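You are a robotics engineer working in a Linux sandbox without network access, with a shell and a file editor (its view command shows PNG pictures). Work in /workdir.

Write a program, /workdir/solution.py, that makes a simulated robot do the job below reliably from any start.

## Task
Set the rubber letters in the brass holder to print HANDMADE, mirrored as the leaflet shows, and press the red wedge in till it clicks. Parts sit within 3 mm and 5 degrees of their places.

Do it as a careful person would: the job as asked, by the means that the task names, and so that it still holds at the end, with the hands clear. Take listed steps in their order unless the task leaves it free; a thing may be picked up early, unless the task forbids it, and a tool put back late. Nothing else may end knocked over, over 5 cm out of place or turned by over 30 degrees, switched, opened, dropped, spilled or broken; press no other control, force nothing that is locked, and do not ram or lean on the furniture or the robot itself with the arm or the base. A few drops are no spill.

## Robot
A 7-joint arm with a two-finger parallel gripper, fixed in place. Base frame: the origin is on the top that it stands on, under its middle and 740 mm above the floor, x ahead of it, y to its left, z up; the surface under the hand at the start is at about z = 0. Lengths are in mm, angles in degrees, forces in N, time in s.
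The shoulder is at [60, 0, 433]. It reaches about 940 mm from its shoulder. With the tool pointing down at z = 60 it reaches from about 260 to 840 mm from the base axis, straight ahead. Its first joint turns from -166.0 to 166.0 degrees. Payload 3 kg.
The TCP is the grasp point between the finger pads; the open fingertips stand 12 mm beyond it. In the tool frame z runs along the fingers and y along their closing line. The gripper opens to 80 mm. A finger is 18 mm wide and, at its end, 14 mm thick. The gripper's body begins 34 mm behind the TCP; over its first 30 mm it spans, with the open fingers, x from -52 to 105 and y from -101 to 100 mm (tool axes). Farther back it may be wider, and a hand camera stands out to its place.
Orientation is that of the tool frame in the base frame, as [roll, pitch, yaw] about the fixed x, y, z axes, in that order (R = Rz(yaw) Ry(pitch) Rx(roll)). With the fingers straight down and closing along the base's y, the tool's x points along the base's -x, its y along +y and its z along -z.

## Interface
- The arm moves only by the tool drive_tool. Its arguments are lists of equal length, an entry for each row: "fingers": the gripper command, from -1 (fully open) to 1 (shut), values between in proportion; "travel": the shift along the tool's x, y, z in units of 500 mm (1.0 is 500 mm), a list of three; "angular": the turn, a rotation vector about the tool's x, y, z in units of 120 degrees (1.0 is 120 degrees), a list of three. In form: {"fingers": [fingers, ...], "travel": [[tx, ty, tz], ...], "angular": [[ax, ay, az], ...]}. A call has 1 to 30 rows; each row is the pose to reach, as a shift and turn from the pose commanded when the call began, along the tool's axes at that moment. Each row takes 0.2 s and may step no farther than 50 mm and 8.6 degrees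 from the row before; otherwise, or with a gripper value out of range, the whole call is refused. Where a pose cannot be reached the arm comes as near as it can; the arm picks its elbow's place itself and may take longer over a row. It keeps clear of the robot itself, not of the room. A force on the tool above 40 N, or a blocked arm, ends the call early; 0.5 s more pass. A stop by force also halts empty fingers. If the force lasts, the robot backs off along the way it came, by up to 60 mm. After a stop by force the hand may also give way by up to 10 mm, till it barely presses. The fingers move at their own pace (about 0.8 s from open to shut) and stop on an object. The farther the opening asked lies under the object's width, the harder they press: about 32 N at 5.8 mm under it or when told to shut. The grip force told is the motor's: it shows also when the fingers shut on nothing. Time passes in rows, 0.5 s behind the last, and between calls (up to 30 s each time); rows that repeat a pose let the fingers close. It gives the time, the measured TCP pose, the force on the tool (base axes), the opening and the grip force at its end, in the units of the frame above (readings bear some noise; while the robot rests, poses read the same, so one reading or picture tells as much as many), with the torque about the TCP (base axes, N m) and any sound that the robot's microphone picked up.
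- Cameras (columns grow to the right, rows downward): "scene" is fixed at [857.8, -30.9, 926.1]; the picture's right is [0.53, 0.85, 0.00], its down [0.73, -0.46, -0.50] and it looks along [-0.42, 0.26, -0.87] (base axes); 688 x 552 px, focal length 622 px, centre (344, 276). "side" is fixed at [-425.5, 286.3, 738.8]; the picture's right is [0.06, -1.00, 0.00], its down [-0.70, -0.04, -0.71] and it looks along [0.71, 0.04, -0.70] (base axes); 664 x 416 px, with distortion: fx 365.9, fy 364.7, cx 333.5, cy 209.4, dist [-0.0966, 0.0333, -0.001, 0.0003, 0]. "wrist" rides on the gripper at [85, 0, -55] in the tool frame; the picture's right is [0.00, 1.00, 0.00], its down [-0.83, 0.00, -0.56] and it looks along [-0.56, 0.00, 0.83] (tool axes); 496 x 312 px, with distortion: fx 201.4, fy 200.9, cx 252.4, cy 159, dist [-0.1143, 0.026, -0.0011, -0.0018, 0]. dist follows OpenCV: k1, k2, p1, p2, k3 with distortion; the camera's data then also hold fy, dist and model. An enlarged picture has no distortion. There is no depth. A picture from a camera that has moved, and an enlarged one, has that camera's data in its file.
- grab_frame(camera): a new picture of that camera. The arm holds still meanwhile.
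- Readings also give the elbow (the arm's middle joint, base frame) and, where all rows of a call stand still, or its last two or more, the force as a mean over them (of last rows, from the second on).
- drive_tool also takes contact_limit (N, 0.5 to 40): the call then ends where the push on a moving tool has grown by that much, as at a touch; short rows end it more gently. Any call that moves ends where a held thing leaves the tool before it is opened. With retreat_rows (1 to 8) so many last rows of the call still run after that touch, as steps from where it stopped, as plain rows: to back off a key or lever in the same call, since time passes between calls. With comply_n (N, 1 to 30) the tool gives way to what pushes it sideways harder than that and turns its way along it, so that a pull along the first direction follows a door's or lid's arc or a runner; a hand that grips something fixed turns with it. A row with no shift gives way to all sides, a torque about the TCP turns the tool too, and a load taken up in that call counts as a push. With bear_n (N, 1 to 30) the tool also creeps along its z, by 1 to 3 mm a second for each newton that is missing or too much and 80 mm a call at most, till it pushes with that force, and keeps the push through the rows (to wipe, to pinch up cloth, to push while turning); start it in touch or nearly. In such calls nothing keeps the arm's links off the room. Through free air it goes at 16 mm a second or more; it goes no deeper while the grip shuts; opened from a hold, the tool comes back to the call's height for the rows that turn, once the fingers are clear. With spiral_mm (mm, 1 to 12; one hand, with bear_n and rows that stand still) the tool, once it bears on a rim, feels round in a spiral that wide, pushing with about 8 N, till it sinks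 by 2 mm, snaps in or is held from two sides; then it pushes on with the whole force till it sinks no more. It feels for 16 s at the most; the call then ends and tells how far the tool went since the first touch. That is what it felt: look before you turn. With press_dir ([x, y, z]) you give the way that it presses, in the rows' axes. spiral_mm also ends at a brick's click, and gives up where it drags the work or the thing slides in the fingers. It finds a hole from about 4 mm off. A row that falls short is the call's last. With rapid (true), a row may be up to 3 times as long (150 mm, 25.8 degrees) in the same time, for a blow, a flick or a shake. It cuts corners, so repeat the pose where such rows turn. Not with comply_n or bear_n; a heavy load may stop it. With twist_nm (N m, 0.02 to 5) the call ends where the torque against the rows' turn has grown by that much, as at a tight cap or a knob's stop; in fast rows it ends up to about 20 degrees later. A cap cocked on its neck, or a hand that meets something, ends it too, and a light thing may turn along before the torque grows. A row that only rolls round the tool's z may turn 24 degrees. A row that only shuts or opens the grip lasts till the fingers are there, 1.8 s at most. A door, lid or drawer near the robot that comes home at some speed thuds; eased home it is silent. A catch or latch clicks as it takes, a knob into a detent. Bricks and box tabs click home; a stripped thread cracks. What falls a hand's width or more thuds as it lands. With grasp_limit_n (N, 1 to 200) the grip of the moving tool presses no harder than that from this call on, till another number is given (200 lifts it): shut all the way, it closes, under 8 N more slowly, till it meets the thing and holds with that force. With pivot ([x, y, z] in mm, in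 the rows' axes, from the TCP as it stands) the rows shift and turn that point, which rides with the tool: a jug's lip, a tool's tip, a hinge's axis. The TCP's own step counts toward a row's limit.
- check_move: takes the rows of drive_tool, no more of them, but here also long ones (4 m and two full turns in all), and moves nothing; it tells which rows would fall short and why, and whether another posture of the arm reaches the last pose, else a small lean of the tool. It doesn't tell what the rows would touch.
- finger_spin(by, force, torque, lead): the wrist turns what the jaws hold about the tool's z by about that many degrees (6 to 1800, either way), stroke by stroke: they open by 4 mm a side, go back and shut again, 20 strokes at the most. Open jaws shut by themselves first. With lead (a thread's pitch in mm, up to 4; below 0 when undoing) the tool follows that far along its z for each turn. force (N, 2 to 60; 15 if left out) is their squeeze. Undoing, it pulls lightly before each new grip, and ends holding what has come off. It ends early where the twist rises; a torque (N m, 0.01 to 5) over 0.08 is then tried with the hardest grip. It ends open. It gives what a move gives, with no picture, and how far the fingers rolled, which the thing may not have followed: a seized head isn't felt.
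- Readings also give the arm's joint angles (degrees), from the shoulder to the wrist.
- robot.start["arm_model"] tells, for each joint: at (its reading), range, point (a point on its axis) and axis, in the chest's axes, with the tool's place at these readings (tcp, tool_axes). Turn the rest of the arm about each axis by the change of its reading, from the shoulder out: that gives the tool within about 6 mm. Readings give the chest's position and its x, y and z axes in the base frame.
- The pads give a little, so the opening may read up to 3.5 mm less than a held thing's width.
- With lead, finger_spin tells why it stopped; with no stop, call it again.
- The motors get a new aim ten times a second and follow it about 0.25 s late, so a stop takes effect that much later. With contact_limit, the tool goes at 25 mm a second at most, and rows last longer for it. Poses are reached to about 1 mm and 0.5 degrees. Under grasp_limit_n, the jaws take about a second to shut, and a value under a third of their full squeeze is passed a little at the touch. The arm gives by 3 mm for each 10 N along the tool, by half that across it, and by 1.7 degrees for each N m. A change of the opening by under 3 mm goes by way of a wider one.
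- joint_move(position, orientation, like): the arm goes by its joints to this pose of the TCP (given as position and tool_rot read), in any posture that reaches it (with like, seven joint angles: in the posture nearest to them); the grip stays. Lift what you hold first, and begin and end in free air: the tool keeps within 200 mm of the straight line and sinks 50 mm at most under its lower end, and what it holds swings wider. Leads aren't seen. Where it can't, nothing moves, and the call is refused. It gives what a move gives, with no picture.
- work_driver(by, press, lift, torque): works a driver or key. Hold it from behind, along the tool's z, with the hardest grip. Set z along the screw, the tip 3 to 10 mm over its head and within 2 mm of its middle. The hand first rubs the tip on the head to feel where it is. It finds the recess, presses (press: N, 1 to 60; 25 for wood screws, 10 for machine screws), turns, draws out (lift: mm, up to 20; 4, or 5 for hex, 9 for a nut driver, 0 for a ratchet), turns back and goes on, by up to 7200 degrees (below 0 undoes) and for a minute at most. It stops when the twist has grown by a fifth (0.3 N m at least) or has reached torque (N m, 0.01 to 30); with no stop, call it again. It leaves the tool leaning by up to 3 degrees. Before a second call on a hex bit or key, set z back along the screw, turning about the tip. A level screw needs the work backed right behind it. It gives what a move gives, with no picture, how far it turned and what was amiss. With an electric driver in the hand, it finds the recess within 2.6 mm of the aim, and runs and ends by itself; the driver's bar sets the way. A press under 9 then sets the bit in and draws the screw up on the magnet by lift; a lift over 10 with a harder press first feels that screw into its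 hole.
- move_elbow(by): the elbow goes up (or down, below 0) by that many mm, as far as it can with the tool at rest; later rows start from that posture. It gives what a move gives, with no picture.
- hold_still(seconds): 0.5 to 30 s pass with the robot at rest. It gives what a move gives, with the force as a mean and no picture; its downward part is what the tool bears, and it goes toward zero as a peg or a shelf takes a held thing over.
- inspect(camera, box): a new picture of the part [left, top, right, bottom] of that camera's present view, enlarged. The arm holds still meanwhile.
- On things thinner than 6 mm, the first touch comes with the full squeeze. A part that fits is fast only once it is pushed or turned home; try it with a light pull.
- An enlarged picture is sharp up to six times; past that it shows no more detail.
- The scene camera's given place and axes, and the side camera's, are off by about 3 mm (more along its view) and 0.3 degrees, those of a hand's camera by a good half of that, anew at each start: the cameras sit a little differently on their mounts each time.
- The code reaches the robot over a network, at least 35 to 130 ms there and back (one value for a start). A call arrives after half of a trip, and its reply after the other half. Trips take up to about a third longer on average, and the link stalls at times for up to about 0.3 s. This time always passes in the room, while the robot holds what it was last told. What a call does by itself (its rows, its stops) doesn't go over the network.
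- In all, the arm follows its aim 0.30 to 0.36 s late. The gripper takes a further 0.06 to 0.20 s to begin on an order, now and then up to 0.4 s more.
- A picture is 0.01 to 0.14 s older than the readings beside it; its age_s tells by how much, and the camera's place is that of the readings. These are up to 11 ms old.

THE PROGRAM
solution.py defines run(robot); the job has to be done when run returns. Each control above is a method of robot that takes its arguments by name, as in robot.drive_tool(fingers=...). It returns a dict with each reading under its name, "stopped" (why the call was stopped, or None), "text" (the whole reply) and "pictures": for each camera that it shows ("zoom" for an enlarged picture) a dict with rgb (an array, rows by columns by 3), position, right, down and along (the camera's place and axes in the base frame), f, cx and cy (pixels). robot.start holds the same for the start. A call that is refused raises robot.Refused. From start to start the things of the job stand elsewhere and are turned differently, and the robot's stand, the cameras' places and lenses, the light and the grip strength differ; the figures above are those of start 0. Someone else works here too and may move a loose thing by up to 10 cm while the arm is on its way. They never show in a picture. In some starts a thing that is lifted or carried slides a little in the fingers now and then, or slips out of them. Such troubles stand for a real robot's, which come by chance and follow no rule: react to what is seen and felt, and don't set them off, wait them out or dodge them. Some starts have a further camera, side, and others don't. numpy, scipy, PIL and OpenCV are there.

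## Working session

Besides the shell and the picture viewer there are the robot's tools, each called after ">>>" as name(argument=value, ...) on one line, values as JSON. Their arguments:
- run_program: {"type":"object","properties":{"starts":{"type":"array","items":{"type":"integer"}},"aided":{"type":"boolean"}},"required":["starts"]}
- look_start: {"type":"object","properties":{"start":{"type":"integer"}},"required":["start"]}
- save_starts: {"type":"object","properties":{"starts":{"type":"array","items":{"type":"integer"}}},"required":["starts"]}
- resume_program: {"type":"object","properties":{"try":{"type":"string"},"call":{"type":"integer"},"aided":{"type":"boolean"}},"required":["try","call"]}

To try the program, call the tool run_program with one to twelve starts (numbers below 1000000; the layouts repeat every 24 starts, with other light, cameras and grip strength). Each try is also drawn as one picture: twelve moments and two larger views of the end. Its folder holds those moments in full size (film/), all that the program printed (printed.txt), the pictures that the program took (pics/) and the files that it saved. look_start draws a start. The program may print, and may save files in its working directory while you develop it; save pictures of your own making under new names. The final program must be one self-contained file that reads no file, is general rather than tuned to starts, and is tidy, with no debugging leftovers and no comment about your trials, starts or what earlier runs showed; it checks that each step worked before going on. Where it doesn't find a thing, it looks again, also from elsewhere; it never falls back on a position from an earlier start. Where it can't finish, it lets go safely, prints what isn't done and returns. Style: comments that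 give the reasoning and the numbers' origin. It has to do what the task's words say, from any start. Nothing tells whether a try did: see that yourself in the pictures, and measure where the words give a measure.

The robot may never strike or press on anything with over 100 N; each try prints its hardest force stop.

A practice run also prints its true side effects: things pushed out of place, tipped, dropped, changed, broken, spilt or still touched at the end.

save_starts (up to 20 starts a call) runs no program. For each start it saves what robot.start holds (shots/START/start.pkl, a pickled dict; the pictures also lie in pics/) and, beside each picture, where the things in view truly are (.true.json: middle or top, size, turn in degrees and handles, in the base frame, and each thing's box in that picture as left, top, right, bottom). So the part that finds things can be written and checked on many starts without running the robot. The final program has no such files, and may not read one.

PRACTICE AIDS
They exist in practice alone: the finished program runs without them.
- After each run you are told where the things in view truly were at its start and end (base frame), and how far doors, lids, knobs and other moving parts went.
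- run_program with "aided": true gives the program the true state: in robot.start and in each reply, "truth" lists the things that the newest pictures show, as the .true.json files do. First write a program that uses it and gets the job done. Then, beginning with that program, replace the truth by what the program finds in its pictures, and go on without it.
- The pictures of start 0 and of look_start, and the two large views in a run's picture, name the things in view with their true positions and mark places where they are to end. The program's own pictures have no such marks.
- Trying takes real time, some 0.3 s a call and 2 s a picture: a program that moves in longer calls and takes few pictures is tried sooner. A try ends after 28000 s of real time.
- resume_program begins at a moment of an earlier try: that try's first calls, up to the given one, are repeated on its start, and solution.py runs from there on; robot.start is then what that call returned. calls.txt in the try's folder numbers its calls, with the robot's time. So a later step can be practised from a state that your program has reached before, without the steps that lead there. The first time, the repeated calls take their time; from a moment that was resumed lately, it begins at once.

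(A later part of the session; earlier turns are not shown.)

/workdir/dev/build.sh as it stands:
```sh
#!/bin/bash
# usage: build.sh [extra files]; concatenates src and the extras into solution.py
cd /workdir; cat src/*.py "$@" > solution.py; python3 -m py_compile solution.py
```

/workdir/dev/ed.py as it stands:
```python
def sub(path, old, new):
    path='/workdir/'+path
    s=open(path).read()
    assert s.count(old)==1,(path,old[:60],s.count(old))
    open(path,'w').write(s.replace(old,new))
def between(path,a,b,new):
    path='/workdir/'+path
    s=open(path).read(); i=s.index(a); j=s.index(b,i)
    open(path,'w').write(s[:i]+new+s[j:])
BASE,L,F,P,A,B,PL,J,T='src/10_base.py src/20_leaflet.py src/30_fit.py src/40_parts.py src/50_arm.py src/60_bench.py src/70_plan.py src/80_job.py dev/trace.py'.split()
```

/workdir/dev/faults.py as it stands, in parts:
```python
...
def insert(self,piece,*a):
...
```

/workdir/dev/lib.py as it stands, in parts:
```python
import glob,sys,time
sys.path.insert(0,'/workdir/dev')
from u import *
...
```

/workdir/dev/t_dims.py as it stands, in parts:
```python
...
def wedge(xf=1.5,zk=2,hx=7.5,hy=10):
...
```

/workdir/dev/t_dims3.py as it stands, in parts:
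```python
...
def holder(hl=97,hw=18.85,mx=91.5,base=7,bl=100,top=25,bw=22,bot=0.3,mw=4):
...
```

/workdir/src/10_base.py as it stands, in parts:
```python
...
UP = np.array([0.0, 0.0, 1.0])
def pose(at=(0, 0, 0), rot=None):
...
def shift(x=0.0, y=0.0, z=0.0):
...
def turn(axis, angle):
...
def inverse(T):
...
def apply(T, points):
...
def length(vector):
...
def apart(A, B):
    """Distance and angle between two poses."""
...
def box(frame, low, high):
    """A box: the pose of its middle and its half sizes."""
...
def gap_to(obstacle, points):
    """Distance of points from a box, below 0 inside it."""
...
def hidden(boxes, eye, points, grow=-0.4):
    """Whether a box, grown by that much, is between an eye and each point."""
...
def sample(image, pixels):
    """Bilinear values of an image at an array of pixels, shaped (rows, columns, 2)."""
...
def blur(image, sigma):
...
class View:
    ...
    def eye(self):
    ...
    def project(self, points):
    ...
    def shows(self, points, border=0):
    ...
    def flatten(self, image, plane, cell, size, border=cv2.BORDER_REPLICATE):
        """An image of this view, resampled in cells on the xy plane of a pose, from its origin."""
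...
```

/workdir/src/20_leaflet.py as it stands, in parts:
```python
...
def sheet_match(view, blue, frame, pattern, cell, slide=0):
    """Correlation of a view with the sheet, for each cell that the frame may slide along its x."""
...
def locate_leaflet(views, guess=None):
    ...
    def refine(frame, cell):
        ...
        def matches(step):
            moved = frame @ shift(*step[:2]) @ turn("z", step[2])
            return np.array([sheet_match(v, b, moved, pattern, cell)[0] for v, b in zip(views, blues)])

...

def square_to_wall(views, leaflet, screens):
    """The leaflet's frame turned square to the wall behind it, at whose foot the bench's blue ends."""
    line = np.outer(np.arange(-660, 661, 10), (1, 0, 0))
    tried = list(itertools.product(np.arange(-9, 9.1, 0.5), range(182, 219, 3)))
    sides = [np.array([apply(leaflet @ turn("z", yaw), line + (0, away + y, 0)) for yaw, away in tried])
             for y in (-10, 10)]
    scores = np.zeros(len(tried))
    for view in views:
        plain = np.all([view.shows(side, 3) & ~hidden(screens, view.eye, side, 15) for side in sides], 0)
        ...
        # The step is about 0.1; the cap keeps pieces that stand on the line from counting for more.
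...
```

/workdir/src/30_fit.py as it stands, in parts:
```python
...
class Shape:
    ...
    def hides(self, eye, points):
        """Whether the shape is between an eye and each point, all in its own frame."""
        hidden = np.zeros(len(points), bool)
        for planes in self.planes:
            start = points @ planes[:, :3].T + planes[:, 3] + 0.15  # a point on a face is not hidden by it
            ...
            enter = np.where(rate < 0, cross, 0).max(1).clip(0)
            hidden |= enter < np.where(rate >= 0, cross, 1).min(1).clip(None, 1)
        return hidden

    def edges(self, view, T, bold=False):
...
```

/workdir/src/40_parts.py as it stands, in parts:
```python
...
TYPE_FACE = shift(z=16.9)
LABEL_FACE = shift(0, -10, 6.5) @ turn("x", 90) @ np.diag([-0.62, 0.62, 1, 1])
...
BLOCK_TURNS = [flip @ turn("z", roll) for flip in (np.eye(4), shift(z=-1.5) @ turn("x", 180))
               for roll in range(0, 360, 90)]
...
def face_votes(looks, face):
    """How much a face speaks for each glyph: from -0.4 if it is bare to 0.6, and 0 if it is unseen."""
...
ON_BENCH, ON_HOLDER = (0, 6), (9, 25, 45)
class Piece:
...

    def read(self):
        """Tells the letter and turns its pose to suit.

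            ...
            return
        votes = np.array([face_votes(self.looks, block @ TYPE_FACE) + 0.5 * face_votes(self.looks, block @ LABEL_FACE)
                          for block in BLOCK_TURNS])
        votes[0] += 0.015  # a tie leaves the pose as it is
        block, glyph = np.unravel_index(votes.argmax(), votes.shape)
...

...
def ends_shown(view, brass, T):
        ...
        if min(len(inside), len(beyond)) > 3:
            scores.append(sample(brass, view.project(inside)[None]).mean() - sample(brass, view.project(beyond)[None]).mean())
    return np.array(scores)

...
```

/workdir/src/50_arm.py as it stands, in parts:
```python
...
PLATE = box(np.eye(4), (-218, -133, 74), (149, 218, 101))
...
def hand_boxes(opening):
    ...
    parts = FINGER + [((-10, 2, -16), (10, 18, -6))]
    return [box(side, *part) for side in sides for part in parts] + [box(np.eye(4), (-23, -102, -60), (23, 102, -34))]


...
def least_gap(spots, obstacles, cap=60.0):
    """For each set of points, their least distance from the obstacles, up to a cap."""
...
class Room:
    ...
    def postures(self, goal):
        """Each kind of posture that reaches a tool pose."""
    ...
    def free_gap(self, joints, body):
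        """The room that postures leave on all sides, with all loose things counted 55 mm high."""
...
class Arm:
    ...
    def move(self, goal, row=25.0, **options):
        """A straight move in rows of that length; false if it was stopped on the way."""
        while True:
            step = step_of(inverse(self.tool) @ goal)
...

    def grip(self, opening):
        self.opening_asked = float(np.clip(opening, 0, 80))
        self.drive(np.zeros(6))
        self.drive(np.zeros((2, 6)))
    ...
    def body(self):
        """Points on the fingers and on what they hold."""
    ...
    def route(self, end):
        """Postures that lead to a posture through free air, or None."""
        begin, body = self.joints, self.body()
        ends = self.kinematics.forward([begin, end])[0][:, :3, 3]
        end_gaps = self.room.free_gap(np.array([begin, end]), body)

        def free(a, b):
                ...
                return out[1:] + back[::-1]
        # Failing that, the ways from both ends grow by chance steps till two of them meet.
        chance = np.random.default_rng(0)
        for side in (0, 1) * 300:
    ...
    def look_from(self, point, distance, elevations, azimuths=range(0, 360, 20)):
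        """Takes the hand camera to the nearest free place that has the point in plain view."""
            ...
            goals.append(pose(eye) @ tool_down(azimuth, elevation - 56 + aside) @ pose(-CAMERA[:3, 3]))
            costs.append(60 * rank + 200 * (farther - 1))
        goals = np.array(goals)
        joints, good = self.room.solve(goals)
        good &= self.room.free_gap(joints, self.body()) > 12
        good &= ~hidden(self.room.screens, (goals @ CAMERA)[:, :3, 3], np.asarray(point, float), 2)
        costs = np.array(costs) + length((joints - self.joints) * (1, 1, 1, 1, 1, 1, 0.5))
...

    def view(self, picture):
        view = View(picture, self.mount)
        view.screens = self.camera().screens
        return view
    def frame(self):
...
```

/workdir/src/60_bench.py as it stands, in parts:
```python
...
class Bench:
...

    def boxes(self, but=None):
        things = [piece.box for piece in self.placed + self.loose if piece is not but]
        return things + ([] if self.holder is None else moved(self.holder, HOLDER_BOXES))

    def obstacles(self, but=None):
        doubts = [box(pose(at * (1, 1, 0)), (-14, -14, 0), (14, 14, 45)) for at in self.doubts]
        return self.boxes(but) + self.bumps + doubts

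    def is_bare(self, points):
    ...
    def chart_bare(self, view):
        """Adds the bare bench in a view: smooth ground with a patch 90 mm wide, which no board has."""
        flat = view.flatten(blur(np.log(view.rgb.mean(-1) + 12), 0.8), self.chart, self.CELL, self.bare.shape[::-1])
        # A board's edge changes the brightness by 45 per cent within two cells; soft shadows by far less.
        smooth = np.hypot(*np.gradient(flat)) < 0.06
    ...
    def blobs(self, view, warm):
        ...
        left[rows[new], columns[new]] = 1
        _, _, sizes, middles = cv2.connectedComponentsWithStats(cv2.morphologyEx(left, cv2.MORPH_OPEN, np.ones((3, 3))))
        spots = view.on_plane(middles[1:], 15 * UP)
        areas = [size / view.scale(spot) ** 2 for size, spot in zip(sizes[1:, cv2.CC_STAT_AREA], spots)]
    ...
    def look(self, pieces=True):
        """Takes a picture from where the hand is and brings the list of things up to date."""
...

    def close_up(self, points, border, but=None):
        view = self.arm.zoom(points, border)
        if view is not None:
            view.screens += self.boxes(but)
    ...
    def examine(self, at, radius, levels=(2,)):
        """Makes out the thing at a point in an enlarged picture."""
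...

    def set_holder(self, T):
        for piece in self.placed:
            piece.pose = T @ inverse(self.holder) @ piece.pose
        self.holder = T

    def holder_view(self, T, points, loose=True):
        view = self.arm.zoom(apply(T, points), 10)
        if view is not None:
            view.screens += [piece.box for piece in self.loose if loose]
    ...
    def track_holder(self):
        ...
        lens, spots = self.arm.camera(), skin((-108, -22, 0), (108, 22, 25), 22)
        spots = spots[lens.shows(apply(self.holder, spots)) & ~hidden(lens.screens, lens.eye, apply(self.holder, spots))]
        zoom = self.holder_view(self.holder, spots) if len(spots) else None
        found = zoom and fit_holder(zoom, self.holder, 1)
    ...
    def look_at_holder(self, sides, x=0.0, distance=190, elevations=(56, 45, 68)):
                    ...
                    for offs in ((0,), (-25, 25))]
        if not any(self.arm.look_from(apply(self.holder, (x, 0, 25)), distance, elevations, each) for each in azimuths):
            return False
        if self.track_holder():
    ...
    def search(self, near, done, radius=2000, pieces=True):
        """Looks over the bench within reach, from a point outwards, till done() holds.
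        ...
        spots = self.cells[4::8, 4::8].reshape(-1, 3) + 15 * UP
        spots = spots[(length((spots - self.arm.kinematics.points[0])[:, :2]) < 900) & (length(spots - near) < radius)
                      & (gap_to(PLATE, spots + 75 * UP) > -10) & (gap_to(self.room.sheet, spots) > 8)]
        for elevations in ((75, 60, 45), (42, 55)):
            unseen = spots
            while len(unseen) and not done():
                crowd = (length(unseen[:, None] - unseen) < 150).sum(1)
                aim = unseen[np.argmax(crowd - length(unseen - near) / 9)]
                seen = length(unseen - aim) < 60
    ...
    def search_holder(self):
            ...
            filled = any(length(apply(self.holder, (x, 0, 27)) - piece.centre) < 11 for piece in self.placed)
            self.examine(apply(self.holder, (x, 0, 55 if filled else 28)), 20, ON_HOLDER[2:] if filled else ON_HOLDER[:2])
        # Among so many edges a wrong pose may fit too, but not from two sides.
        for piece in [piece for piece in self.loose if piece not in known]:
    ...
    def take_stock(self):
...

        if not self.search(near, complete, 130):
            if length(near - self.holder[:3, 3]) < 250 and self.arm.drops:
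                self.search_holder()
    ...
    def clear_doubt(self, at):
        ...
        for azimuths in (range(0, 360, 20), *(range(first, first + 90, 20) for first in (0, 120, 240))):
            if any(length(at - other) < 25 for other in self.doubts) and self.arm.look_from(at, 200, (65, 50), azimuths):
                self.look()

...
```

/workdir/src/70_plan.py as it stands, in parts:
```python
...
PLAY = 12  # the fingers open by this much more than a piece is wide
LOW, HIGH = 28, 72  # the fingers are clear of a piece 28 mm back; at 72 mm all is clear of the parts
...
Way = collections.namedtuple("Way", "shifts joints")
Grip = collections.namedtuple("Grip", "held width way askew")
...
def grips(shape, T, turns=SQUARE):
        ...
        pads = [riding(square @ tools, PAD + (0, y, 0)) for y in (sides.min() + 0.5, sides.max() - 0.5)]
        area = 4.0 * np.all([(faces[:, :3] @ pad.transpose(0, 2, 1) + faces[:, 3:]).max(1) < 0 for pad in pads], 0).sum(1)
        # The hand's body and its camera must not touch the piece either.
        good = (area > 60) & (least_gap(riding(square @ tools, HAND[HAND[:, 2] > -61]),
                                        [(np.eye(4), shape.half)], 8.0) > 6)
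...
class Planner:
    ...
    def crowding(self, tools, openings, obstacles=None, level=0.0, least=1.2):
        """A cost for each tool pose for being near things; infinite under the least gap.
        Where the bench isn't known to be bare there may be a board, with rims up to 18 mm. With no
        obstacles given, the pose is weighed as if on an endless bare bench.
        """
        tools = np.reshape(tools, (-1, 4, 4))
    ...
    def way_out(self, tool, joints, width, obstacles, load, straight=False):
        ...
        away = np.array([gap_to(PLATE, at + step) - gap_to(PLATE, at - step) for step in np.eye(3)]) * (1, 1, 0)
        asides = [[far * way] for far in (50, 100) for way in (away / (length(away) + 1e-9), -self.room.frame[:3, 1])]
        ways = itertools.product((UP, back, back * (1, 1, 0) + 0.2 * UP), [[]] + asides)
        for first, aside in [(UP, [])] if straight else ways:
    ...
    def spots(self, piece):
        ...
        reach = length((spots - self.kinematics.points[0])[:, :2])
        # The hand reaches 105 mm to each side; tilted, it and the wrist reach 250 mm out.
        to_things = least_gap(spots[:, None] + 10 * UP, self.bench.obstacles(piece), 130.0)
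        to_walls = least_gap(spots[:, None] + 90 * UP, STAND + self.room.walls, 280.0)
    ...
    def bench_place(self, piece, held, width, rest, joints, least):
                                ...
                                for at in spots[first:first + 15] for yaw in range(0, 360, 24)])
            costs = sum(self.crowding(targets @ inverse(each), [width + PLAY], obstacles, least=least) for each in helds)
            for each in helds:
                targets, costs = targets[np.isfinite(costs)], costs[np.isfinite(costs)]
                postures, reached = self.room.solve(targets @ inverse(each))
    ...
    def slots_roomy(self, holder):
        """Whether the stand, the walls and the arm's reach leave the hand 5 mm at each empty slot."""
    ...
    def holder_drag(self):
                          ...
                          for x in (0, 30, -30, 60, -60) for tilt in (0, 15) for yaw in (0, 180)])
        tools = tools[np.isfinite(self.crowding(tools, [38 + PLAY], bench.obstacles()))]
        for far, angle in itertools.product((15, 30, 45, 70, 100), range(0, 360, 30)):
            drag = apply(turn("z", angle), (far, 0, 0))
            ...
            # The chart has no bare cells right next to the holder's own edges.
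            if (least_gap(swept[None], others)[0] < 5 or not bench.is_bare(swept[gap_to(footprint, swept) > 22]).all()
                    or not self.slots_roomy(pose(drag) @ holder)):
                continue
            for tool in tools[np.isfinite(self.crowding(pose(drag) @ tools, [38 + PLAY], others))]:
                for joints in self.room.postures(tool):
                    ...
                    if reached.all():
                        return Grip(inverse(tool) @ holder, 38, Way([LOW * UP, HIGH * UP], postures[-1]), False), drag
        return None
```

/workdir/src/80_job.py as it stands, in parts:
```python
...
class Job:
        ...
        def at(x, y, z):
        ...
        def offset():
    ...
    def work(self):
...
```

```bash
cd /workdir; cat src/80_job.py
```

```text
# ---------------------------------------------------------------------------------------------
# The job
# ---------------------------------------------------------------------------------------------

def squared(held):
    """A piece's pose in the hand once the pads lie flat on it: centred, with an axis along the closing line."""
    axis = held[:3, np.abs(held[1, :3]).argmax()]
    align = Rotation.align_vectors([(0, np.sign(axis[1]), 0)], [axis])[0].as_matrix()
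    return pose(held[:3, 3] * (1, 0, 1), align @ held[:3, :3])


class Job:
    """The steps of the leaflet, each taken from what the bench shows at that moment."""

    def __init__(self, robot):
        self.arm = Arm(robot)
        self.bench = self.planner = None
        self.clicked = False
        self.row_checks = 0
        self.slack = 0.0  # how far the last piece of the row stands short of its slot

    def survey(self):
        """Finds the leaflet, which gives the room; then the holder, the camera's true place and the pieces."""
        arm = self.arm
        views = [View(picture) for picture in arm.robot.start["pictures"].values()]
        leaflet, score = locate_leaflet(views)
        for _ in range(3):
            # The leaflet correlates by 0.55 and more, a wrong place by under 0.4.
            if score < 0.45:
                arm.move(shift(z=20) @ arm.tool @ turn("z", -80), contact_limit=5)
                views.append(arm.frame())
                leaflet, score = locate_leaflet(views)
        if score < 0.45:
            raise Stuck("the leaflet was not found")
        # The leaflet may stand 7 degrees askew, so till the wall is measured it is kept 30 mm farther off.
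        arm.room, near = Room(arm.kinematics, leaflet, leaflet @ shift(y=-30)), []
        for x in (-120, 120):
            azimuths = [heading(-leaflet[:3, 1]) + off for off in (-20, 0, 20)]
            if arm.look_from(apply(leaflet, (x, 20, 90)), 380, (40, 55), azimuths):
                near.append(arm.frame())
        closer, score = locate_leaflet(near, leaflet) if near else (leaflet, 0)
        leaflet = closer if score > 0.45 else leaflet
        arm.room = Room(arm.kinematics, leaflet, square_to_wall(views + near, leaflet, arm.room.screens))
        self.bench = Bench(arm)
        self.planner = Planner(self.bench)
        for _ in range(3):
            self.bench.find_holder()
            if self.bench.calibrate():
                break
        self.bench.take_stock()

    def leave(self, tool, shifts):
        """Backs out along a way from a tool pose."""
        for step in shifts:
            if not self.arm.move(pose(step) @ tool, 6, contact_limit=8):
                self.arm.move(pose(step) @ tool, 3, contact_limit=15)

    def take(self, piece, grip):
        """Grips a piece and lifts it, looking again on the way down; gives the grip as it came out, or None."""
        arm, bench, planned, known = self.arm, self.bench, piece.pose, (piece.name, piece.oriented)
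        arm.grip(grip.width + PLAY)
        shifts, tool = grip.way.shifts, planned @ inverse(grip.held)
        if not arm.travel(grip.way.joints):
            self.planner.failures.append(tool)
            return None
        bench.look()
        for other in list(bench.loose):
            if other is not piece and length(other.centre - piece.centre) < 65 and not other.seen_closely:
                bench.see(other)
        for level in reversed(range(len(shifts))):
            free = piece in bench.loose and arm.move(pose(shifts[level]) @ tool, 6, contact_limit=5)
            if free:
                bench.see(piece)
            elif piece in bench.loose:
                self.planner.failures.append(tool)
            distance, angle = apart(planned, piece.pose)
            fresh = piece.pose @ inverse(grip.held)
            room = self.planner.crowding(fresh, [grip.width + PLAY], bench.obstacles(piece), least=0.3)
            if not (free and piece in bench.loose and distance < 6 and angle < 8 and np.isfinite(room[0])
                    and (not known[1] or known == (piece.name, piece.oriented))):
                self.leave(tool, shifts[level:])
                return None
            tool = fresh
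        arm.move(pose(shifts[0]) @ tool, 3, contact_limit=5)
        arm.move(tool, 2, contact_limit=4)
        if apart(arm.tool, tool)[0] > 2.5:
            # A finger has met something unseen: the next plan keeps both off where they are now.
            tips = [arm.tool @ turn("z", side) @ shift(y=grip.width / 2 + PLAY / 2) for side in (0, 180)]
            bench.bumps += [box(tip, (-9, 0, FINGERTIP), (9, 14, FINGERTIP + 6)) for tip in tips]
        elif arm.grip(0) > EMPTY:
            held = inverse(arm.tool) @ piece.pose
            # The pads square the piece up, unless it jams by its edges as it stood.
            if not grip.askew or arm.reply["opening"] < 2 * np.abs(squared(held)[1, :3]) @ piece.shape.half + 1.5:
                held = squared(held)
            arm.load = (held, piece.shape.half)
            bench.loose.remove(piece)
            self.leave(arm.tool, shifts)
            return grip._replace(held=held)
        self.planner.failures.append(tool)
        arm.grip(grip.width + PLAY)
        self.leave(tool, shifts)
        return None

    def see_hold(self, piece, grip):
        """The grip with the piece as it now sits in the fingers, where it may have slid."""
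        arm, held = self.arm, grip.held
        if arm.load is None or apart(held, squared(held))[1] > 1:
            return grip
        arm.load = None  # it must not hide itself
        view, axes = arm.zoom(apply(arm.tool @ held, piece.shape.vertices), 12), arm.tool[:3, :3]

        def refit(step):
            start = arm.tool @ shift(step[0], 0, step[1]) @ turn("y", step[2]) @ held
            return fit([view], piece.shape, start, (2, 0.3, 2, 0.3, 4, 0.3), axes, (2.5, 1.6, 1, 0.7, 0.5))

        def merit(found):
            """Seen end on, a piece fits about as well turned; but it slides and turns only a little."""
            distance, angle = apart(arm.tool @ held, found[0])
            return found[1] - 0.006 * distance - 0.012 * angle

        T, share = refit((0, 0, 0))
        if share < 0.82:
            steps = itertools.product((0, -2.5, 2.5, -5, 5), (0, 3, 7), (0, -10, 10))
            T, share = max(map(refit, steps), key=merit)
        if share > 0.5:
            # The piece is in the middle of the fingers. What it seems to be off is the camera's error,
            # which is in the holder's pose as well, and cancels if it is kept.
            held = inverse(arm.tool) @ T
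            held = shift(y=np.clip(held[1, 3], -1.5, 1.5)) @ squared(held)
        arm.load = (held, piece.shape.half)
        return grip._replace(held=held)

    def bring(self, piece, grip, slot):
        """Takes the piece in the hand to its slot, or to a spot on the bench, and lets go of it there."""
        arm, bench, planner = self.arm, self.bench, self.planner
        back = Place(piece.pose, grip.way, False)
        for attempt in range(7):
            slot = slot if attempt < 4 else None
            place = planner.place(piece, grip, slot) or back
            if place.in_slot and arm.load is not None:
                # Above a slot the hand hides the holder's ends, so it is measured on the way there.
                bench.find_holder(1 if grip.held[0, 0] > 0 else -1)
                place = planner.place(piece, grip, slot) or back
            holder, arrived = bench.holder, arm.load is not None and arm.travel(place.way.joints)
            if arm.load is None:
                bench.lost = arm.drops[-1]
                return
            if not arrived:
                planner.failures.append(place.pose @ inverse(grip.held))
                continue
            bench.look()
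            grip = self.see_hold(piece, grip)
            if not place.in_slot:
                if place is back or planner.spot_free(piece, grip, place):
                    return self.set_down(piece, grip, place)
            elif planner.blockers(slot):
                slot = None
            elif bench.holder is holder and planner.slot_place(piece, grip.held, grip.width, slot, 0.2):
                if self.insert(piece, grip, slot, place.way):
                    return
                slot = slot if bench.check_row() and attempt == 0 else None
        raise Stuck("no place to set a piece down could be reached")

    def release(self, piece, grip, way, floors):
        """Opens the fingers, backs out and counts the piece as loose where it was let go."""
        arm, bench, tool = self.arm, self.bench, self.arm.tool
        if arm.load is None:
            bench.lost = arm.drops[-1]
        else:
            piece.put(tool @ grip.held, floors)
            bench.loose.append(piece)
        arm.load = None
        arm.grip(grip.width + PLAY)
        self.leave(tool, way.shifts)

    def set_down(self, piece, grip, place):
        """Lowers a piece till it touches the bench."""
        tool = place.pose @ inverse(grip.held)
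        if all(self.arm.move(pose(step) @ tool, 6, contact_limit=4) for step in [*place.way.shifts[::-1], 8 * UP]):
            self.arm.move(shift(z=-8) @ tool, 1, contact_limit=2.5)
        self.release(piece, grip, place.way, ON_BENCH)
        if piece in self.bench.loose:
            self.bench.see(piece)

    def insert(self, piece, grip, slot, way):
        """Lowers a piece into the channel a little beyond its slot, slides it up to the row and seats it.

        False if it found no way in and is still held.
        """
        arm, target = self.arm, self.bench.holder @ slot

        def at(x, y, z):
            return target @ shift(x, y, z) @ inverse(grip.held)

        def offset():
            return (inverse(target) @ arm.tool @ grip.held)[:3, 3]

        # The foot is at the row's top 36 mm up and at the rim 16 mm up. The channel has 0.4 mm of play
        # a side and the foot a chamfer of 1 mm, so tries that far apart leave no gap between them.
        entries = np.array([(0, 0), (0, 1), (0, -1), (1.5, 2), (1.5, -2), (3, 0), (3, 1), (3, -1)])
        entries += (max(self.slack + 1.5, 2.5), 0)
        arm.move(at(*entries[0], 42), 6, contact_limit=5)
        for x, y in entries:
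            arm.move(at(x, y, max(offset()[2], 20)), 2, contact_limit=5)
            if arm.move(at(x, y, 20), 2, contact_limit=4):
                arm.settle(at(x, y, 20))
                arm.move(at(x, y, 8), 1.5, contact_limit=5)
            if arm.load is None or offset()[2] < 11:
                break
            arm.move(shift(z=4) @ arm.tool, 2)
        else:
            self.leave(at(*offset()[:2], 0), way.shifts)
            return False
        if arm.load is not None:
            arm.move(at(-1.2, *offset()[1:]), 0.6, contact_limit=2.5)
            heard = len(arm.sounds)
            arm.move(at(*offset()[:2], -3), 1, contact_limit=5)
            if piece.shape is WEDGE:
                self.press(heard, 20)
        self.release(piece, grip, way, ON_HOLDER)
        return True

    def press(self, heard, force):
        """Pushes straight down, with that force at the most, till the wedge clicks."""
        arm = self.arm
        for _ in range(12):
            self.clicked |= any("snap" in sound or "click" in sound for sound in arm.sounds[heard:])
            if self.clicked or abs(arm.reply["force"][2]) > force:
                return
            arm.move(shift(z=-2) @ arm.tool, 0.7)

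    def press_wedge(self, wedge, slot):
        """Presses the wedge in with the shut fingers' tips."""
        arm = self.arm
        for tilt, yaw in itertools.product((0, 15, 30, -15), (0, 180)):
            held = inverse(shift(z=WEDGE.half[2] + 4) @ tool_down(yaw, tilt) @ shift(z=-FINGERTIP))
            place = self.planner.slot_place(wedge, held, 0, slot, 0.2)
            if place and arm.grip(0) < EMPTY and arm.travel(place.way.joints):
                heard, tool = len(arm.sounds), place.pose @ inverse(held)
                arm.move(pose(place.way.shifts[-1]) @ tool, 6, contact_limit=4)
                arm.move(shift(z=-6) @ tool, 2, contact_limit=4)
                self.press(heard, 30)
                self.leave(tool, place.way.shifts)
                return

    def drag_holder(self):
        """Draws the holder a little away from what leaves the hand no room at a slot."""
        arm, bench = self.arm, self.bench
        bench.find_holder()
        plan = None if self.planner.slots_roomy(bench.holder) else self.planner.holder_drag()
        if plan is None:
            return
        (grip, drag), planned = plan, bench.holder
        tool = planned @ inverse(grip.held)
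        arm.grip(grip.width + PLAY)
        if arm.travel(grip.way.joints):
            bench.look()
            if bench.holder is planned and arm.move(tool, 2, contact_limit=4) and abs(arm.grip(0) - grip.width) < 4:
                # The holder weighs 10 N, and sticks and slips at up to about twice that.
                any(arm.move(pose(drag) @ tool, 1, contact_limit=25) for _ in range(2))
                bench.set_holder(pose((arm.tool - tool)[:3, 3] * (1, 1, 0)) @ bench.holder)
            arm.grip(grip.width + PLAY)
            self.leave(arm.tool, grip.way.shifts)
        bench.find_holder()

    def confirm(self, piece):
        """Adds a piece that is about in the next slot to the row, if a look finds it seated."""
        bench, step = self.bench, len(self.bench.placed)
        if piece.shape is WEDGE and not self.clicked:
            self.press_wedge(piece, STEPS[step][1])
        bench.loose.remove(piece)
        bench.placed.append(piece)
        seated = bench.find_seated(step)
        bench.placed.pop()
        if seated and (piece.shape is LETTER or self.clicked):
            # The next piece will push this one up to the row, so it is counted as in its very slot.
            target = bench.holder @ STEPS[step][1]
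            self.slack, seated.pose = apply(inverse(target), seated.centre)[0], target
            bench.placed.append(seated)
            return True
        bench.loose.append(piece)
        return False

    def drop_suspicions(self):
        """Forgets what was only suspected to be in the way; it may be what bars every plan."""
        self.bench.bumps, self.bench.doubts, self.planner.failures = [], [], []

    def advance(self):
        """Does the next thing towards filling the first empty slot."""
        bench, planner = self.bench, self.planner
        name, slot = STEPS[len(bench.placed)]
        if name in bench.missing():
            bench.take_stock()
        wanted = sorted((piece for piece in bench.loose if piece.name == name),
                        key=lambda piece: length(piece.centre - (bench.holder @ slot)[:3, 3]))
        if wanted and length(apply(inverse(bench.holder @ slot), wanted[0].centre) * (1, 1, 0.3)) < 6:
            if self.confirm(wanted[0]):
                planner.failures = []
                # The wedge locks the row, so the row is checked before it and once more after it.
                # A piece that passes its own check time and again is not doubted for ever.
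                if len(bench.placed) >= len(STEPS) - 1 and self.row_checks < 5:
                    self.row_checks += 1
                    bench.check_row()
                return
        if self.clicked:
            raise Stuck(f"the wedge has locked the row, but {name} doesn't show in its place")
        if not planner.slots_roomy(bench.holder):
            self.drag_holder()
        # Only pieces of the job are moved; one that is upright and unnamed may be a spare letter.
        needed = [piece for piece in bench.loose if piece.name in dict(STEPS)] + bench.unread()
        blockers = [piece for piece in planner.blockers(slot) if piece not in wanted[:1]]
        aside = [piece for piece in needed if piece not in wanted
                 and (piece.name is None and name in bench.missing()
                      or any(length(piece.centre - other.centre) < 80 for other in wanted))]
        if not blockers + wanted + aside:
            raise Stuck(f"{name} was not found")
        for piece in blockers + wanted + aside:
            bench.study(piece)
            aim = slot if piece.name == name and piece.oriented and not blockers else None
            grip = piece in bench.loose and planner.grip(piece, aim)
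            if grip:
                grip = self.take(piece, grip)
                if grip:
                    self.bring(piece, grip, aim)
                return
        # Nothing can be gripped as things are known, so all is seen anew.
        self.drop_suspicions()
        for piece in blockers + wanted:
            if piece in bench.loose and self.arm.look_from(piece.centre, 200, (70, 55, 40)):
                bench.look()
                if piece in bench.loose:
                    bench.see(piece)

    def work(self):
        self.survey()
        tries = collections.Counter()
        while len(self.bench.placed) < len(STEPS):
            step = len(self.bench.placed)
            tries[step] += 1
            # A piece that lies on its side takes three moves and a check; the rest is for mishaps.
            if tries[step] > 20:
                raise Stuck(f"{STEPS[step][0]} could not be set")
            if tries[step] % 5 == 0:
                self.drop_suspicions()
            self.advance()

    def stand_back(self):
        """Sets down whatever is still held, straight below, and ends with the hand open and high."""
        arm = self.arm
        if arm.load is not None:
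            top = arm.tool
            arm.move(pose(top[:3, 3] * (1, 1, 0), top[:3, :3]), 2, contact_limit=3)
            arm.load = None
            arm.grip(arm.reply["opening"] + PLAY)
            arm.move(top, 6, contact_limit=8)
        if self.bench is not None and self.bench.holder is not None:
            arm.look_from(self.bench.holder[:3, 3], 340, (70, 56))
            arm.grip(80)


def run(robot):
    job = Job(robot)
    try:
        job.work()
        print("HANDMADE is set, and the wedge has clicked in.")
    except Stuck as reason:
        done = len(job.bench.placed) if job.bench else 0
        print(f"Not finished: {reason}. Not done: {', '.join(name for name, _ in STEPS[done:])}.")
    job.stand_back()
```

```bash
cd /workdir; dev/build.sh; awk 'length>110{print FILENAME":"FNR": "length}' src/*.py | awk -F': ' '{print}' | sort -t: -k3 -n -r | head -70; python -m pyflakes solution.py 2>&1 | head; python -m pycodestyle --max-line-length=120 solution.py 2>&1 | head -20; cat dev/faults.py; cat dev/lg.sh
```

```text
src/40_parts.py:272: 126
src/70_plan.py:40: 122
src/60_bench.py:249: 122
src/70_plan.py:174: 121
src/60_bench.py:294: 121
src/60_bench.py:168: 121
src/60_bench.py:52: 120
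src/60_bench.py:201: 120
src/70_plan.py:290: 118
src/70_plan.py:282: 118
src/70_plan.py:110: 118
src/60_bench.py:227: 118
src/50_arm.py:36: 118
src/40_parts.py:228: 118
src/70_plan.py:131: 117
src/80_job.py:259: 116
src/70_plan.py:161: 116
src/60_bench.py:35: 116
src/80_job.py:180: 115
src/60_bench.py:253: 115
src/40_parts.py:53: 115
src/80_job.py:94: 114
src/70_plan.py:150: 114
src/70_plan.py:144: 114
src/50_arm.py:51: 114
src/70_plan.py:257: 113
src/60_bench.py:30: 113
src/40_parts.py:74: 113
src/80_job.py:7: 112
src/80_job.py:60: 112
src/70_plan.py:197: 112
src/70_plan.py:118: 112
src/70_plan.py:109: 112
src/60_bench.py:40: 112
src/60_bench.py:298: 112
src/60_bench.py:147: 112
src/50_arm.py:238: 112
src/40_parts.py:28: 112
src/80_job.py:24: 111
src/70_plan.py:162: 111
src/40_parts.py:150: 111
src/40_parts.py:133: 111
python3.13: No module named pyflakes
python3.13: No module named pycodestyle

# ---- development fault injection into the program's own beliefs (not part of the final program)
HOLDERS={0: [247, 230], 1: [351, -321], 2: [305, 199], 3: [317, 115], 4: [472, -109], 5: [293, 447], 6: [407, 225], 7: [403, 516], 8: [327, 199], 9: [460, 157], 10: [272, 337], 11: [292, 210], 12: [343, 347], 13: [522, 342], 14: [321, 255], 15: [355, 162], 16: [171, -324], 17: [243, 313], 18: [248, 379], 19: [511, 301], 20: [154, -311], 21: [259, 302], 22: [297, 426], 23: [355, 52]}
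FAULTS={1:'wedge',4:'wedge',8:(3,(70,-40,25),True),10:(2,(0,60,10),False),16:(4,(20,0,0),False),20:(1,(5,8,3),False),22:(5,(-25,0,0),False)}
FAULT=[None]; _survey=Job.survey
def survey(self):
    _survey(self); layout=min(HOLDERS,key=lambda s:length(self.bench.holder[:2,3]-HOLDERS[s])); FAULT[0]=FAULTS.get(layout); print('fault',FAULT)
Job.survey=survey
_insert=Job.insert; SKIP=[False]
def insert(self,piece,*a):
    SKIP[0]=FAULT[0]=='wedge' and piece.shape is WEDGE
    if SKIP[0]: FAULT[0]=None; say('FAULT wedge not pressed')
    try: return _insert(self,piece,*a)
    finally: SKIP[0]=False
Job.insert=insert
_move=Arm.move
Arm.move=lambda self,goal,row=25.0,**k: True if SKIP[0] and row in (1,0.7) else _move(self,goal,row,**k)
_find=Bench.find_holder
def find_holder(self,*a):
    f=FAULT[0]
    if isinstance(f,tuple) and len(self.placed)==f[0] and self.arm.load is not None:
        FAULT[0]=None; self.set_holder(self.holder@shift(*f[1][:2])@turn('z',f[1][2])); say('FAULT holder belief',f)
        if not f[2]: return
    return _find(self,*a)
Bench.find_holder=find_holder
#!/bin/bash
# short log: lg.sh run [from] [to]
f=$(ls -d /workdir/runs/$(printf %03d ${1%%_*})_start${1##*_})/log.txt
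awk -v a=${2:-0} -v b=${3:-99999} '{t=$1+0} t>=a && t<=b' $f | sed -E 's/stopped in row ([0-9]+): the force on the tool changed by as much as was asked; the commanded pose now lies on the row.s line, as far along as the tool got/touch r\1/; s/ +/ /g; s/ \[\[[^J]*J/ J/g; s/-0\. /0 /g; s/-0\.0,/0,/g' | grep -v -E "${SKIP:-^ ?[0-9.]+ (study|bring|insert \(|see_hold|place|grip|advance|confirm \(|seated \(|look|examine|take ->|find_holder)}" | cut -c1-${W:-170}
```

```bash
cd /workdir; for s in 25 28; do echo == $s; grep -n -i -E "FAULT|press_wedge|snap|confirm" runs/022_start$s/log.txt | tail -8 | cut -c1-200; done; for s in 32 34 40 44 46; do echo == $s; grep -n -A6 -E "FAULT" runs/022_start$s/log.txt | cut -c1-180 | head -14; done
```

```text
== 25
238: 558.4    confirm  -> True 
266: 628.5    confirm (<H? [ 349.7 -259.9   27.5] up[0.0, 0.0, 1.0] n0 0.81>)
269: 628.5    confirm  -> True 
313: 703.3      FAULT wedge not pressed
317: 725.9    confirm (<wedge? [ 348.8 -242.2   39.3] up[0.0, 0.0, 1.0] n0 0.00>)
318: 725.9      press_wedge (<wedge? [ 348.8 -242.2   39.3] up[0.0, 0.0, 1.0] n0 0.00>, [79.5  0.  31.   0.   0.   0. ])
319: 739.5        STOP stopped in row 6: the force on the tool changed by as much as was asked; the commanded pose now lies on the row's line, as far along as the tool got [347.8, -242.2, 65.6] [-0.7,
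322: 743.6    confirm  -> True 
== 28
265: 593.7    confirm  -> True 
289: 658.1    confirm (<H? [518.2 -70.5  27.6] up[0.0, 0.0, 1.0] n0 0.80>)
292: 658.1    confirm  -> True 
336: 737.4      FAULT wedge not pressed
342: 763.5    confirm (<wedge? [532.2 -57.7  38.3] up[0.0, 0.0, 1.0] n0 0.00>)
343: 763.5      press_wedge (<wedge? [532.2 -57.7  38.3] up[0.0, 0.0, 1.0] n0 0.00>, [79.5  0.  31.   0.   0.   0. ])
344: 782.4        STOP stopped in row 6: the force on the tool changed by as much as was asked; the commanded pose now lies on the row's line, as far along as the tool got [533.0, -58.0, 65.2] [-0.1, 
347: 786.5    confirm  -> True 
== 32
203: 677.0      FAULT holder belief (3, (70, -40, 25), True)
204- 677.0      find_holder (1)
205- 682.6             fit fit_holder #[91] [-0.  -0.1 -0.  -0.   0.  -0.6] 0.19 ()
206- 682.6        track_holder  -> False [285.4 129.7   0.   -0.   -0.  -66.7] err [-41.6 -69.3] 25.3
207- 682.6               fit fit_holder #[93] [ 0.4 -0.2  0.  -0.  -0.  -0.2] 0.67 ()
208- 682.6               fit fit_holder #[94] [-0.3  0.1 -0.   0.   0.  -0.1] 0.69 ()
209- 682.6          spot_holder (view, [285.4 129.7   0. ]) -> False [285.4 129.7   0.   -0.   -0.  -66.7]
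== 34
117: 298.4      FAULT holder belief (2, (0, 60, 10), False)
118- 298.4      place  -> Place([433.7  48.3  18.    0.    0.   48. ] False) 
119- 303.3        spot_holder (view, [281.2 396.4  -0. ]) -> False [281.2 396.4  -0.    0.    0.    1.4]
120- 303.3        spot_holder (view, [334.1 304.5  15. ]) -> False [281.2 396.4  -0.    0.    0.    1.4]
121- 303.3        examine ([334.1 304.5  15. ], 25.32) -> None #59 
122- 303.3      look  -> view loose TROMAwNDH? doubts ([334.1 304.5  15. ])
123- 303.3      see_hold (<A [300.5 214.6  18.2] up[0.0, 0.0, 1.0] n4 0.57>, Grip(w20 [  1.6   0.   14.    0.  179.9   0. ]  [[0.0, 0.0, 28.0], [0.0, 0.0, 72.0]] J[ 44.  20.  -1. 1
== 40
165: 361.8      FAULT holder belief (4, (20, 0, 0), False)
166- 361.8      place  -> Place([ 184.5 -307.8   27.    -0.    -0.    50.2] True) 
167- 368.6      look  -> view loose THNSwROA doubts ()
168- 368.6      see_hold (<D [ 204.9 -684.5   24.1] up[0.0, 0.0, 1.0] n3 0.57>, Grip(w20 [   1.4   -0.    13.8   -0.  -179.7   -0. ]  [[-0.0, 0.0, 28.0], [-0.0, 0.0, 66.0]] J[-78. 
169- 368.6           fit refit #[68] [-0.4 -0.3 -0.  -0.   0.2  0. ] 0.88 ()
170- 368.6      see_hold  -> Grip(w20 [   1.7    0.3   13.8    0.  -179.8   -0. ]  [[-0.0, 0.0, 28.0], [-0.0, 0.0, 66.0]] J[-78.  54.   0.  87.   0.  39. -92.]) 
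171- 368.6      insert (<D [ 204.9 -684.5   24.1] up[0.0, 0.0, 1.0] n3 0.57>, Grip(w20 [   1.7    0.3   13.8    0.  -179.8   -0. ]  [[-0.0, 0.0, 28.0], [-0.0, 0.0, 66.0]] J[-78.  5
== 44
93: 280.0      FAULT holder belief (1, (5, 8, 3), False)
94- 280.0      place  -> Place([ 101.7 -298.1   27.     0.    -0.    -6.4] True) 
95- 286.1      look  -> view loose ASNTDHOAMRw doubts ()
96- 286.1      see_hold (<D [ 204.7 -448.    18. ] up[0.0, 0.0, 1.0] n3 0.57>, Grip(w20 [  2.    0.   13.6  -0.  179.9   0. ]  [[-0.0, 0.0, 28.0], [-0.0, 0.0, 72.0]] J[-72.  29.   
97- 286.1           fit refit #[54] [ 0.3 -0.2  0.5  0.1  1.3 -0. ] 0.92 ()
98- 286.1      see_hold  -> Grip(w20 [  1.4   0.2  13.1  -0.  178.6  -0. ]  [[-0.0, 0.0, 28.0], [-0.0, 0.0, 72.0]] J[-72.  29.   0. 139.   0.  12.  25.]) 
99- 286.1      insert (<D [ 204.7 -448.    18. ] up[0.0, 0.0, 1.0] n3 0.57>, Grip(w20 [  1.4   0.2  13.1  -0.  178.6  -0. ]  [[-0.0, 0.0, 28.0], [-0.0, 0.0, 72.0]] J[-72.  29.   0.
== 46
246: 589.1      FAULT holder belief (5, (-25, 0, 0), False)
247- 589.1      place  -> Place([295.6 429.3  27.    0.    0.  -62.5] True) 
248- 596.1        examine ([338.  349.1  15. ], 17.68) -> None #89 
249- 596.1      look  -> view loose ORwHAST doubts ([338.  349.1  15. ])
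250- 596.1      see_hold (<N [328.1 709.6  18.2] up[0.0, 0.0, 1.0] n3 0.55>, Grip(w20 [   1.7    0.    13.1 -180.     0.    -0.2]  [[-0.0, 0.0, 28.0], [-0.0, 0.0, 72.0]] J[69. 66. 
251- 596.1           fit refit #[90] [ 0.5  0.5  0.4  0.  -0.3  0.1] 0.89 ()
252- 596.1      see_hold  -> Grip(w20 [   1.3   -0.5   12.7 -180.     0.     0.3]  [[-0.0, 0.0, 28.0], [-0.0, 0.0, 72.0]] J[69. 66.  0. 63.  0. 52. 41.]) 
```

```bash
cd /workdir; cp -r src /tmp/src_022; cat > /tmp/tidy1.py <<'EOF'
import sys; sys.path.insert(0,'/workdir/dev')
from ed import *
# --- shadowed names, long lines
sub(L,'''            moved = frame @ shift(*step[:2]) @ turn("z", step[2])
            return np.array([sheet_match(v, b, moved, pattern, cell)[0] for v, b in zip(views, blues)])''',
'''            trial = frame @ shift(*step[:2]) @ turn("z", step[2])
            return np.array([sheet_match(v, b, trial, pattern, cell)[0] for v, b in zip(views, blues)])''')
sub(L,'[1:]\n\n\n\ndef square_to_wall','[1:]\n\n\ndef square_to_wall')
sub(L,'''    """The leaflet's frame turned square to the wall behind it, at whose foot the bench's blue ends."""
''','''    """The leaflet's frame turned square to the wall behind it, at whose foot the bench's blue ends."""
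    # The stand's back is at the wall, give or take what a few degrees make over its width.
''')
sub(F,'''        hidden = np.zeros(len(points), bool)
''','''        blocked = np.zeros(len(points), bool)
''')
sub(F,'''            hidden |= enter < np.where(rate >= 0, cross, 1).min(1).clip(None, 1)
        return hidden
''','''            blocked |= enter < np.where(rate >= 0, cross, 1).min(1).clip(None, 1)
        return blocked
''')
sub(P,'''            scores.append(sample(brass, view.project(inside)[None]).mean() - sample(brass, view.project(beyond)[None]).mean())
''','''            inside, beyond = (sample(brass, view.project(spots)[None]).mean() for spots in (inside, beyond))
            scores.append(inside - beyond)
''')
sub(P,'''    def read(self):
        """Tells the letter''','''    def read(self):
        """Tells the letter''')
sub(P,'''        votes = np.array([face_votes(self.looks, block @ TYPE_FACE) + 0.5 * face_votes(self.looks, block @ LABEL_FACE)
                          for block in BLOCK_TURNS])
''','''        # The label is smaller than the type, and counts half.
        votes = np.array([face_votes(self.looks, block @ TYPE_FACE)
                          + 0.5 * face_votes(self.looks, block @ LABEL_FACE) for block in BLOCK_TURNS])
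''')
sub(A,'''    return [box(side, *part) for side in sides for part in parts] + [box(np.eye(4), (-23, -102, -60), (23, 102, -34))]
''','''    fingers = [box(side, *part) for side in sides for part in parts]
    return fingers + [box(np.eye(4), (-23, -102, -60), (23, 102, -34))]
''')
sub(A,'''        """Postures that lead to a posture through free air, or None."""
''','''        """Postures that lead to a posture through free air, or None.

        The way keeps 20 mm clear, for the model's 6 mm and for the arm's lag on a fast move.
        """
''')
sub(A,'''        # Failing that, the ways from both ends grow by chance steps till two of them meet.
''','''        # Failing that, the ways from both ends grow by chance steps till two of them meet. Steps of
        # 12 degrees move the hand by about its own size, and are drawn a little to the other end.
''')
sub(A,'''        good &= self.room.free_gap(joints, self.body()) > 12
''','''        good &= self.room.free_gap(joints, self.body()) > 12  # twice the model's error
''')
sub(A,'''            costs.append(60 * rank + 200 * (farther - 1))
''','''            costs.append(60 * rank + 200 * (farther - 1))  # a lesser view weighs as 60 degrees of travel
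''')
sub(A,'''        """A straight move in rows of that length; false if it was stopped on the way."""
''','''        """A straight move in rows of that length, and of 6 degrees at most; false if it was stopped."""
''')
sub(A,'''    def grip(self, opening):
''','''    def grip(self, opening):
        """Asks for an opening, waits for the fingers and gives the opening that they have reached."""
''')
sub(A,'''    def view(self, picture):
''','''    def view(self, picture):
        """A picture that the hand camera has just taken, with what is in its way."""
''')
sub(B,'''        flat = view.flatten(blur(np.log(view.rgb.mean(-1) + 12), 0.8), self.chart, self.CELL, self.bare.shape[::-1])
''','''        brightness = blur(np.log(view.rgb.mean(-1) + 12), 0.8)
        flat = view.flatten(brightness, self.chart, self.CELL, self.bare.shape[::-1])
''')
sub(B,'''        _, _, sizes, middles = cv2.connectedComponentsWithStats(cv2.morphologyEx(left, cv2.MORPH_OPEN, np.ones((3, 3))))
''','''        left = cv2.morphologyEx(left, cv2.MORPH_OPEN, np.ones((3, 3)))
        _, _, sizes, middles = cv2.connectedComponentsWithStats(left)
''')
sub(B,'''    def boxes(self, but=None):
''','''    def boxes(self, but=None):
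        """The holder and all pieces, but for one."""
''')
sub(B,'''    def obstacles(self, but=None):
''','''    def obstacles(self, but=None):
        """What the hand keeps off. A doubt is given the room of a standing wedge."""
''')
sub(B,'''    def close_up(self, points, border, but=None):
''','''    def close_up(self, points, border, but=None):
        """An enlarged picture, in which the known things but one count as being in the way."""
''')
sub(B,'''    def set_holder(self, T):
''','''    def set_holder(self, T):
        """Takes a new pose for the holder; its row goes with it."""
''')
sub(B,'''    def holder_view(self, T, points, loose=True):
''','''    def holder_view(self, T, points, loose=True):
        """An enlarged picture of some points of the holder, supposing that it has this pose."""
''')
sub(B,'''        spots = spots[lens.shows(apply(self.holder, spots)) & ~hidden(lens.screens, lens.eye, apply(self.holder, spots))]
''','''        there = apply(self.holder, spots)
        spots = spots[lens.shows(there) & ~hidden(lens.screens, lens.eye, there)]
''')
sub(B,'''        if not any(self.arm.look_from(apply(self.holder, (x, 0, 25)), distance, elevations, each) for each in azimuths):
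''','''        aim = apply(self.holder, (x, 0, 25))
        if not any(self.arm.look_from(aim, distance, elevations, each) for each in azimuths):
''')
sub(B,'''        spots = spots[(length((spots - self.arm.kinematics.points[0])[:, :2]) < 900) & (length(spots - near) < radius)
                      & (gap_to(PLATE, spots + 75 * UP) > -10) & (gap_to(self.room.sheet, spots) > 8)]
''','''        reach = length((spots - self.arm.kinematics.points[0])[:, :2])
        spots = spots[(reach < 900) & (length(spots - near) < radius)
                      & (gap_to(PLATE, spots + 75 * UP) > -10) & (gap_to(self.room.sheet, spots) > 8)]
''')
sub(B,'''                crowd = (length(unseen[:, None] - unseen) < 150).sum(1)
''','''                # From 330 mm away a picture covers at least 150 mm round its aim.
                crowd = (length(unseen[:, None] - unseen) < 150).sum(1)
''')
sub(B,'''            self.examine(apply(self.holder, (x, 0, 55 if filled else 28)), 20, ON_HOLDER[2:] if filled else ON_HOLDER[:2])
''','''            z, levels = (55, ON_HOLDER[2:]) if filled else (28, ON_HOLDER[:2])
            self.examine(apply(self.holder, (x, 0, z)), 20, levels)
''')
sub(B,'''            if any(length(at - other) < 25 for other in self.doubts) and self.arm.look_from(at, 200, (65, 50), azimuths):
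''','''            open_still = any(length(at - other) < 25 for other in self.doubts)
            if open_still and self.arm.look_from(at, 200, (65, 50), azimuths):
''')
sub(B,'''        if not self.search(near, complete, 130):
''','''        # Someone may move a thing by 100 mm, and a dropped piece may tumble about as far.
        if not self.search(near, complete, 130):
''')
sub(PL,'''        area = 4.0 * np.all([(faces[:, :3] @ pad.transpose(0, 2, 1) + faces[:, 3:]).max(1) < 0 for pad in pads], 0).sum(1)
        # The hand's body and its camera must not touch the piece either.
''','''        touching = [(faces[:, :3] @ pad.transpose(0, 2, 1) + faces[:, 3:]).max(1) < 0 for pad in pads]
        area = 4.0 * np.all(touching, 0).sum(1)
        # A sixth of a pad holds a piece; the hand's body and its camera must not touch it.
''')
sub(PL,'''            costs = sum(self.crowding(targets @ inverse(each), [width + PLAY], obstacles, least=least) for each in helds)
''','''            costs = sum(self.crowding(targets @ inverse(each), [width + PLAY], obstacles, least=least)
                        for each in helds)
''')
sub(PL,'''        # The hand reaches 105 mm to each side; tilted, it and the wrist reach 250 mm out.
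''','''        # The hand reaches 105 mm to each side; tilted, it and the wrist reach 250 mm out. Open fingers
        # round a lying piece need 55 mm. From 360 to 740 mm off the shoulder the hand may tilt any way.
''')
sub(PL,'''        asides = [[far * way] for far in (50, 100) for way in (away / (length(away) + 1e-9), -self.room.frame[:3, 1])]
''','''        away /= length(away) + 1e-9
        asides = [[far * way] for far in (50, 100) for way in (away, -self.room.frame[:3, 1])]
''')
sub(PL,'''            if (least_gap(swept[None], others)[0] < 5 or not bench.is_bare(swept[gap_to(footprint, swept) > 22]).all()
                    or not self.slots_roomy(pose(drag) @ holder)):
''','''            bare = bench.is_bare(swept[gap_to(footprint, swept) > 22]).all()
            if not bare or least_gap(swept[None], others)[0] < 5 or not self.slots_roomy(pose(drag) @ holder):
''')
sub(PL,'''        tools = tools[np.isfinite(self.crowding(tools, [38 + PLAY], bench.obstacles()))]
''','''        width = 38  # over the channel's walls
        tools = tools[np.isfinite(self.crowding(tools, [width + PLAY], bench.obstacles()))]
''')
sub(PL,'''self.crowding(pose(drag) @ tools, [38 + PLAY], others))]''','''self.crowding(pose(drag) @ tools, [width + PLAY], others))]''')
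sub(PL,'''                        return Grip(inverse(tool) @ holder, 38, Way([LOW * UP, HIGH * UP], postures[-1]), False), drag
''','''                        way = Way([LOW * UP, HIGH * UP], postures[-1])
                        return Grip(inverse(tool) @ holder, width, way, False), drag
''')
sub(PL,'''        With no
''' if False else '''        obstacles given, the pose is weighed as if on an endless bare bench.
''','''        obstacles given, the pose is weighed as if on an endless bare bench. A plan leaves 1.2 mm, what
        a pose may be off; a smaller least gap serves to check a plan again after a closer look.
''')
sub(J,'''                any(arm.move(pose(drag) @ tool, 1, contact_limit=25) for _ in range(2))
''','''                if not arm.move(pose(drag) @ tool, 1, contact_limit=25):
                    arm.move(pose(drag) @ tool, 1, contact_limit=25)
''')
sub(J,'''        """Backs out along a way from a tool pose."""
''','''        """Backs out along a way from a tool pose; if it rubs on something, once more and slower."""
''')
sub(J,'''            distance, angle = apart(planned, piece.pose)
''','''            # A small change of the piece's pose is followed; a larger one, or a new reading, needs a new plan.
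            distance, angle = apart(planned, piece.pose)
''')
sub(J,'''        entries += (max(self.slack + 1.5, 2.5), 0)
''','''        entries += (max(self.slack + 1.5, 2.5), 0)  # clear of the row's last piece by more than a pose is off
''')
sub(J,'''            arm.move(at(-1.2, *offset()[1:]), 0.6, contact_limit=2.5)
''','''            # Both moves aim past the slot and end by touch. 2.5 N close the row up, but don't shift the holder.
            arm.move(at(-1.2, *offset()[1:]), 0.6, contact_limit=2.5)
''')
sub(J,'''    def work(self):
''','''    def work(self):
        """Fills the slots in the leaflet's order."""
''')
sub(J,'''        """Takes the piece in the hand to its slot, or to a spot on the bench, and lets go of it there."""
''','''        """Takes the piece in the hand to its slot, or to a spot on the bench, and lets go of it there.

        Each place is looked at on arrival. After four tries for the slot, the bench has to do.
        """
''')
sub(J,'''    except Stuck as reason:
''','''    except (Stuck, robot.Refused) as reason:
''')
EOF
python /tmp/tidy1.py; tail -c 200 src/10_base.py | cat -A | tail -4; for f in src/*.py; do head -2 $f | cat -A | cut -c1-40; done; grep -n "snap" runs/022_start53/log.txt | cut -c1-250; grep -n "press" runs/022_start5[034]/log.txt | cut -c1-200
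```

```text
@ np.c_[local[:3, :2] * cell, local[:3, 3]]$
        return cv2.warpPerspective(image, warp, size, flags=cv2.INTER_LINEAR | cv2.WARP_INVERSE_MAP,$
                                   borderMode=border)$
$
"""Sets the rubber letters in the brass 
$
$
# --------------------------------------
$
# --------------------------------------
$
# --------------------------------------
$
# --------------------------------------
$
# --------------------------------------
$
# --------------------------------------
$
# --------------------------------------
354: 828.4        STOP stopped in row 12: the force on the tool changed by as much as was asked; the commanded pose now lies on the row's line, as far along as the tool got [377.7, 443.7, 45.8] [1.6, -0.3, -0.1] 19.2 ['heard: snap']
```

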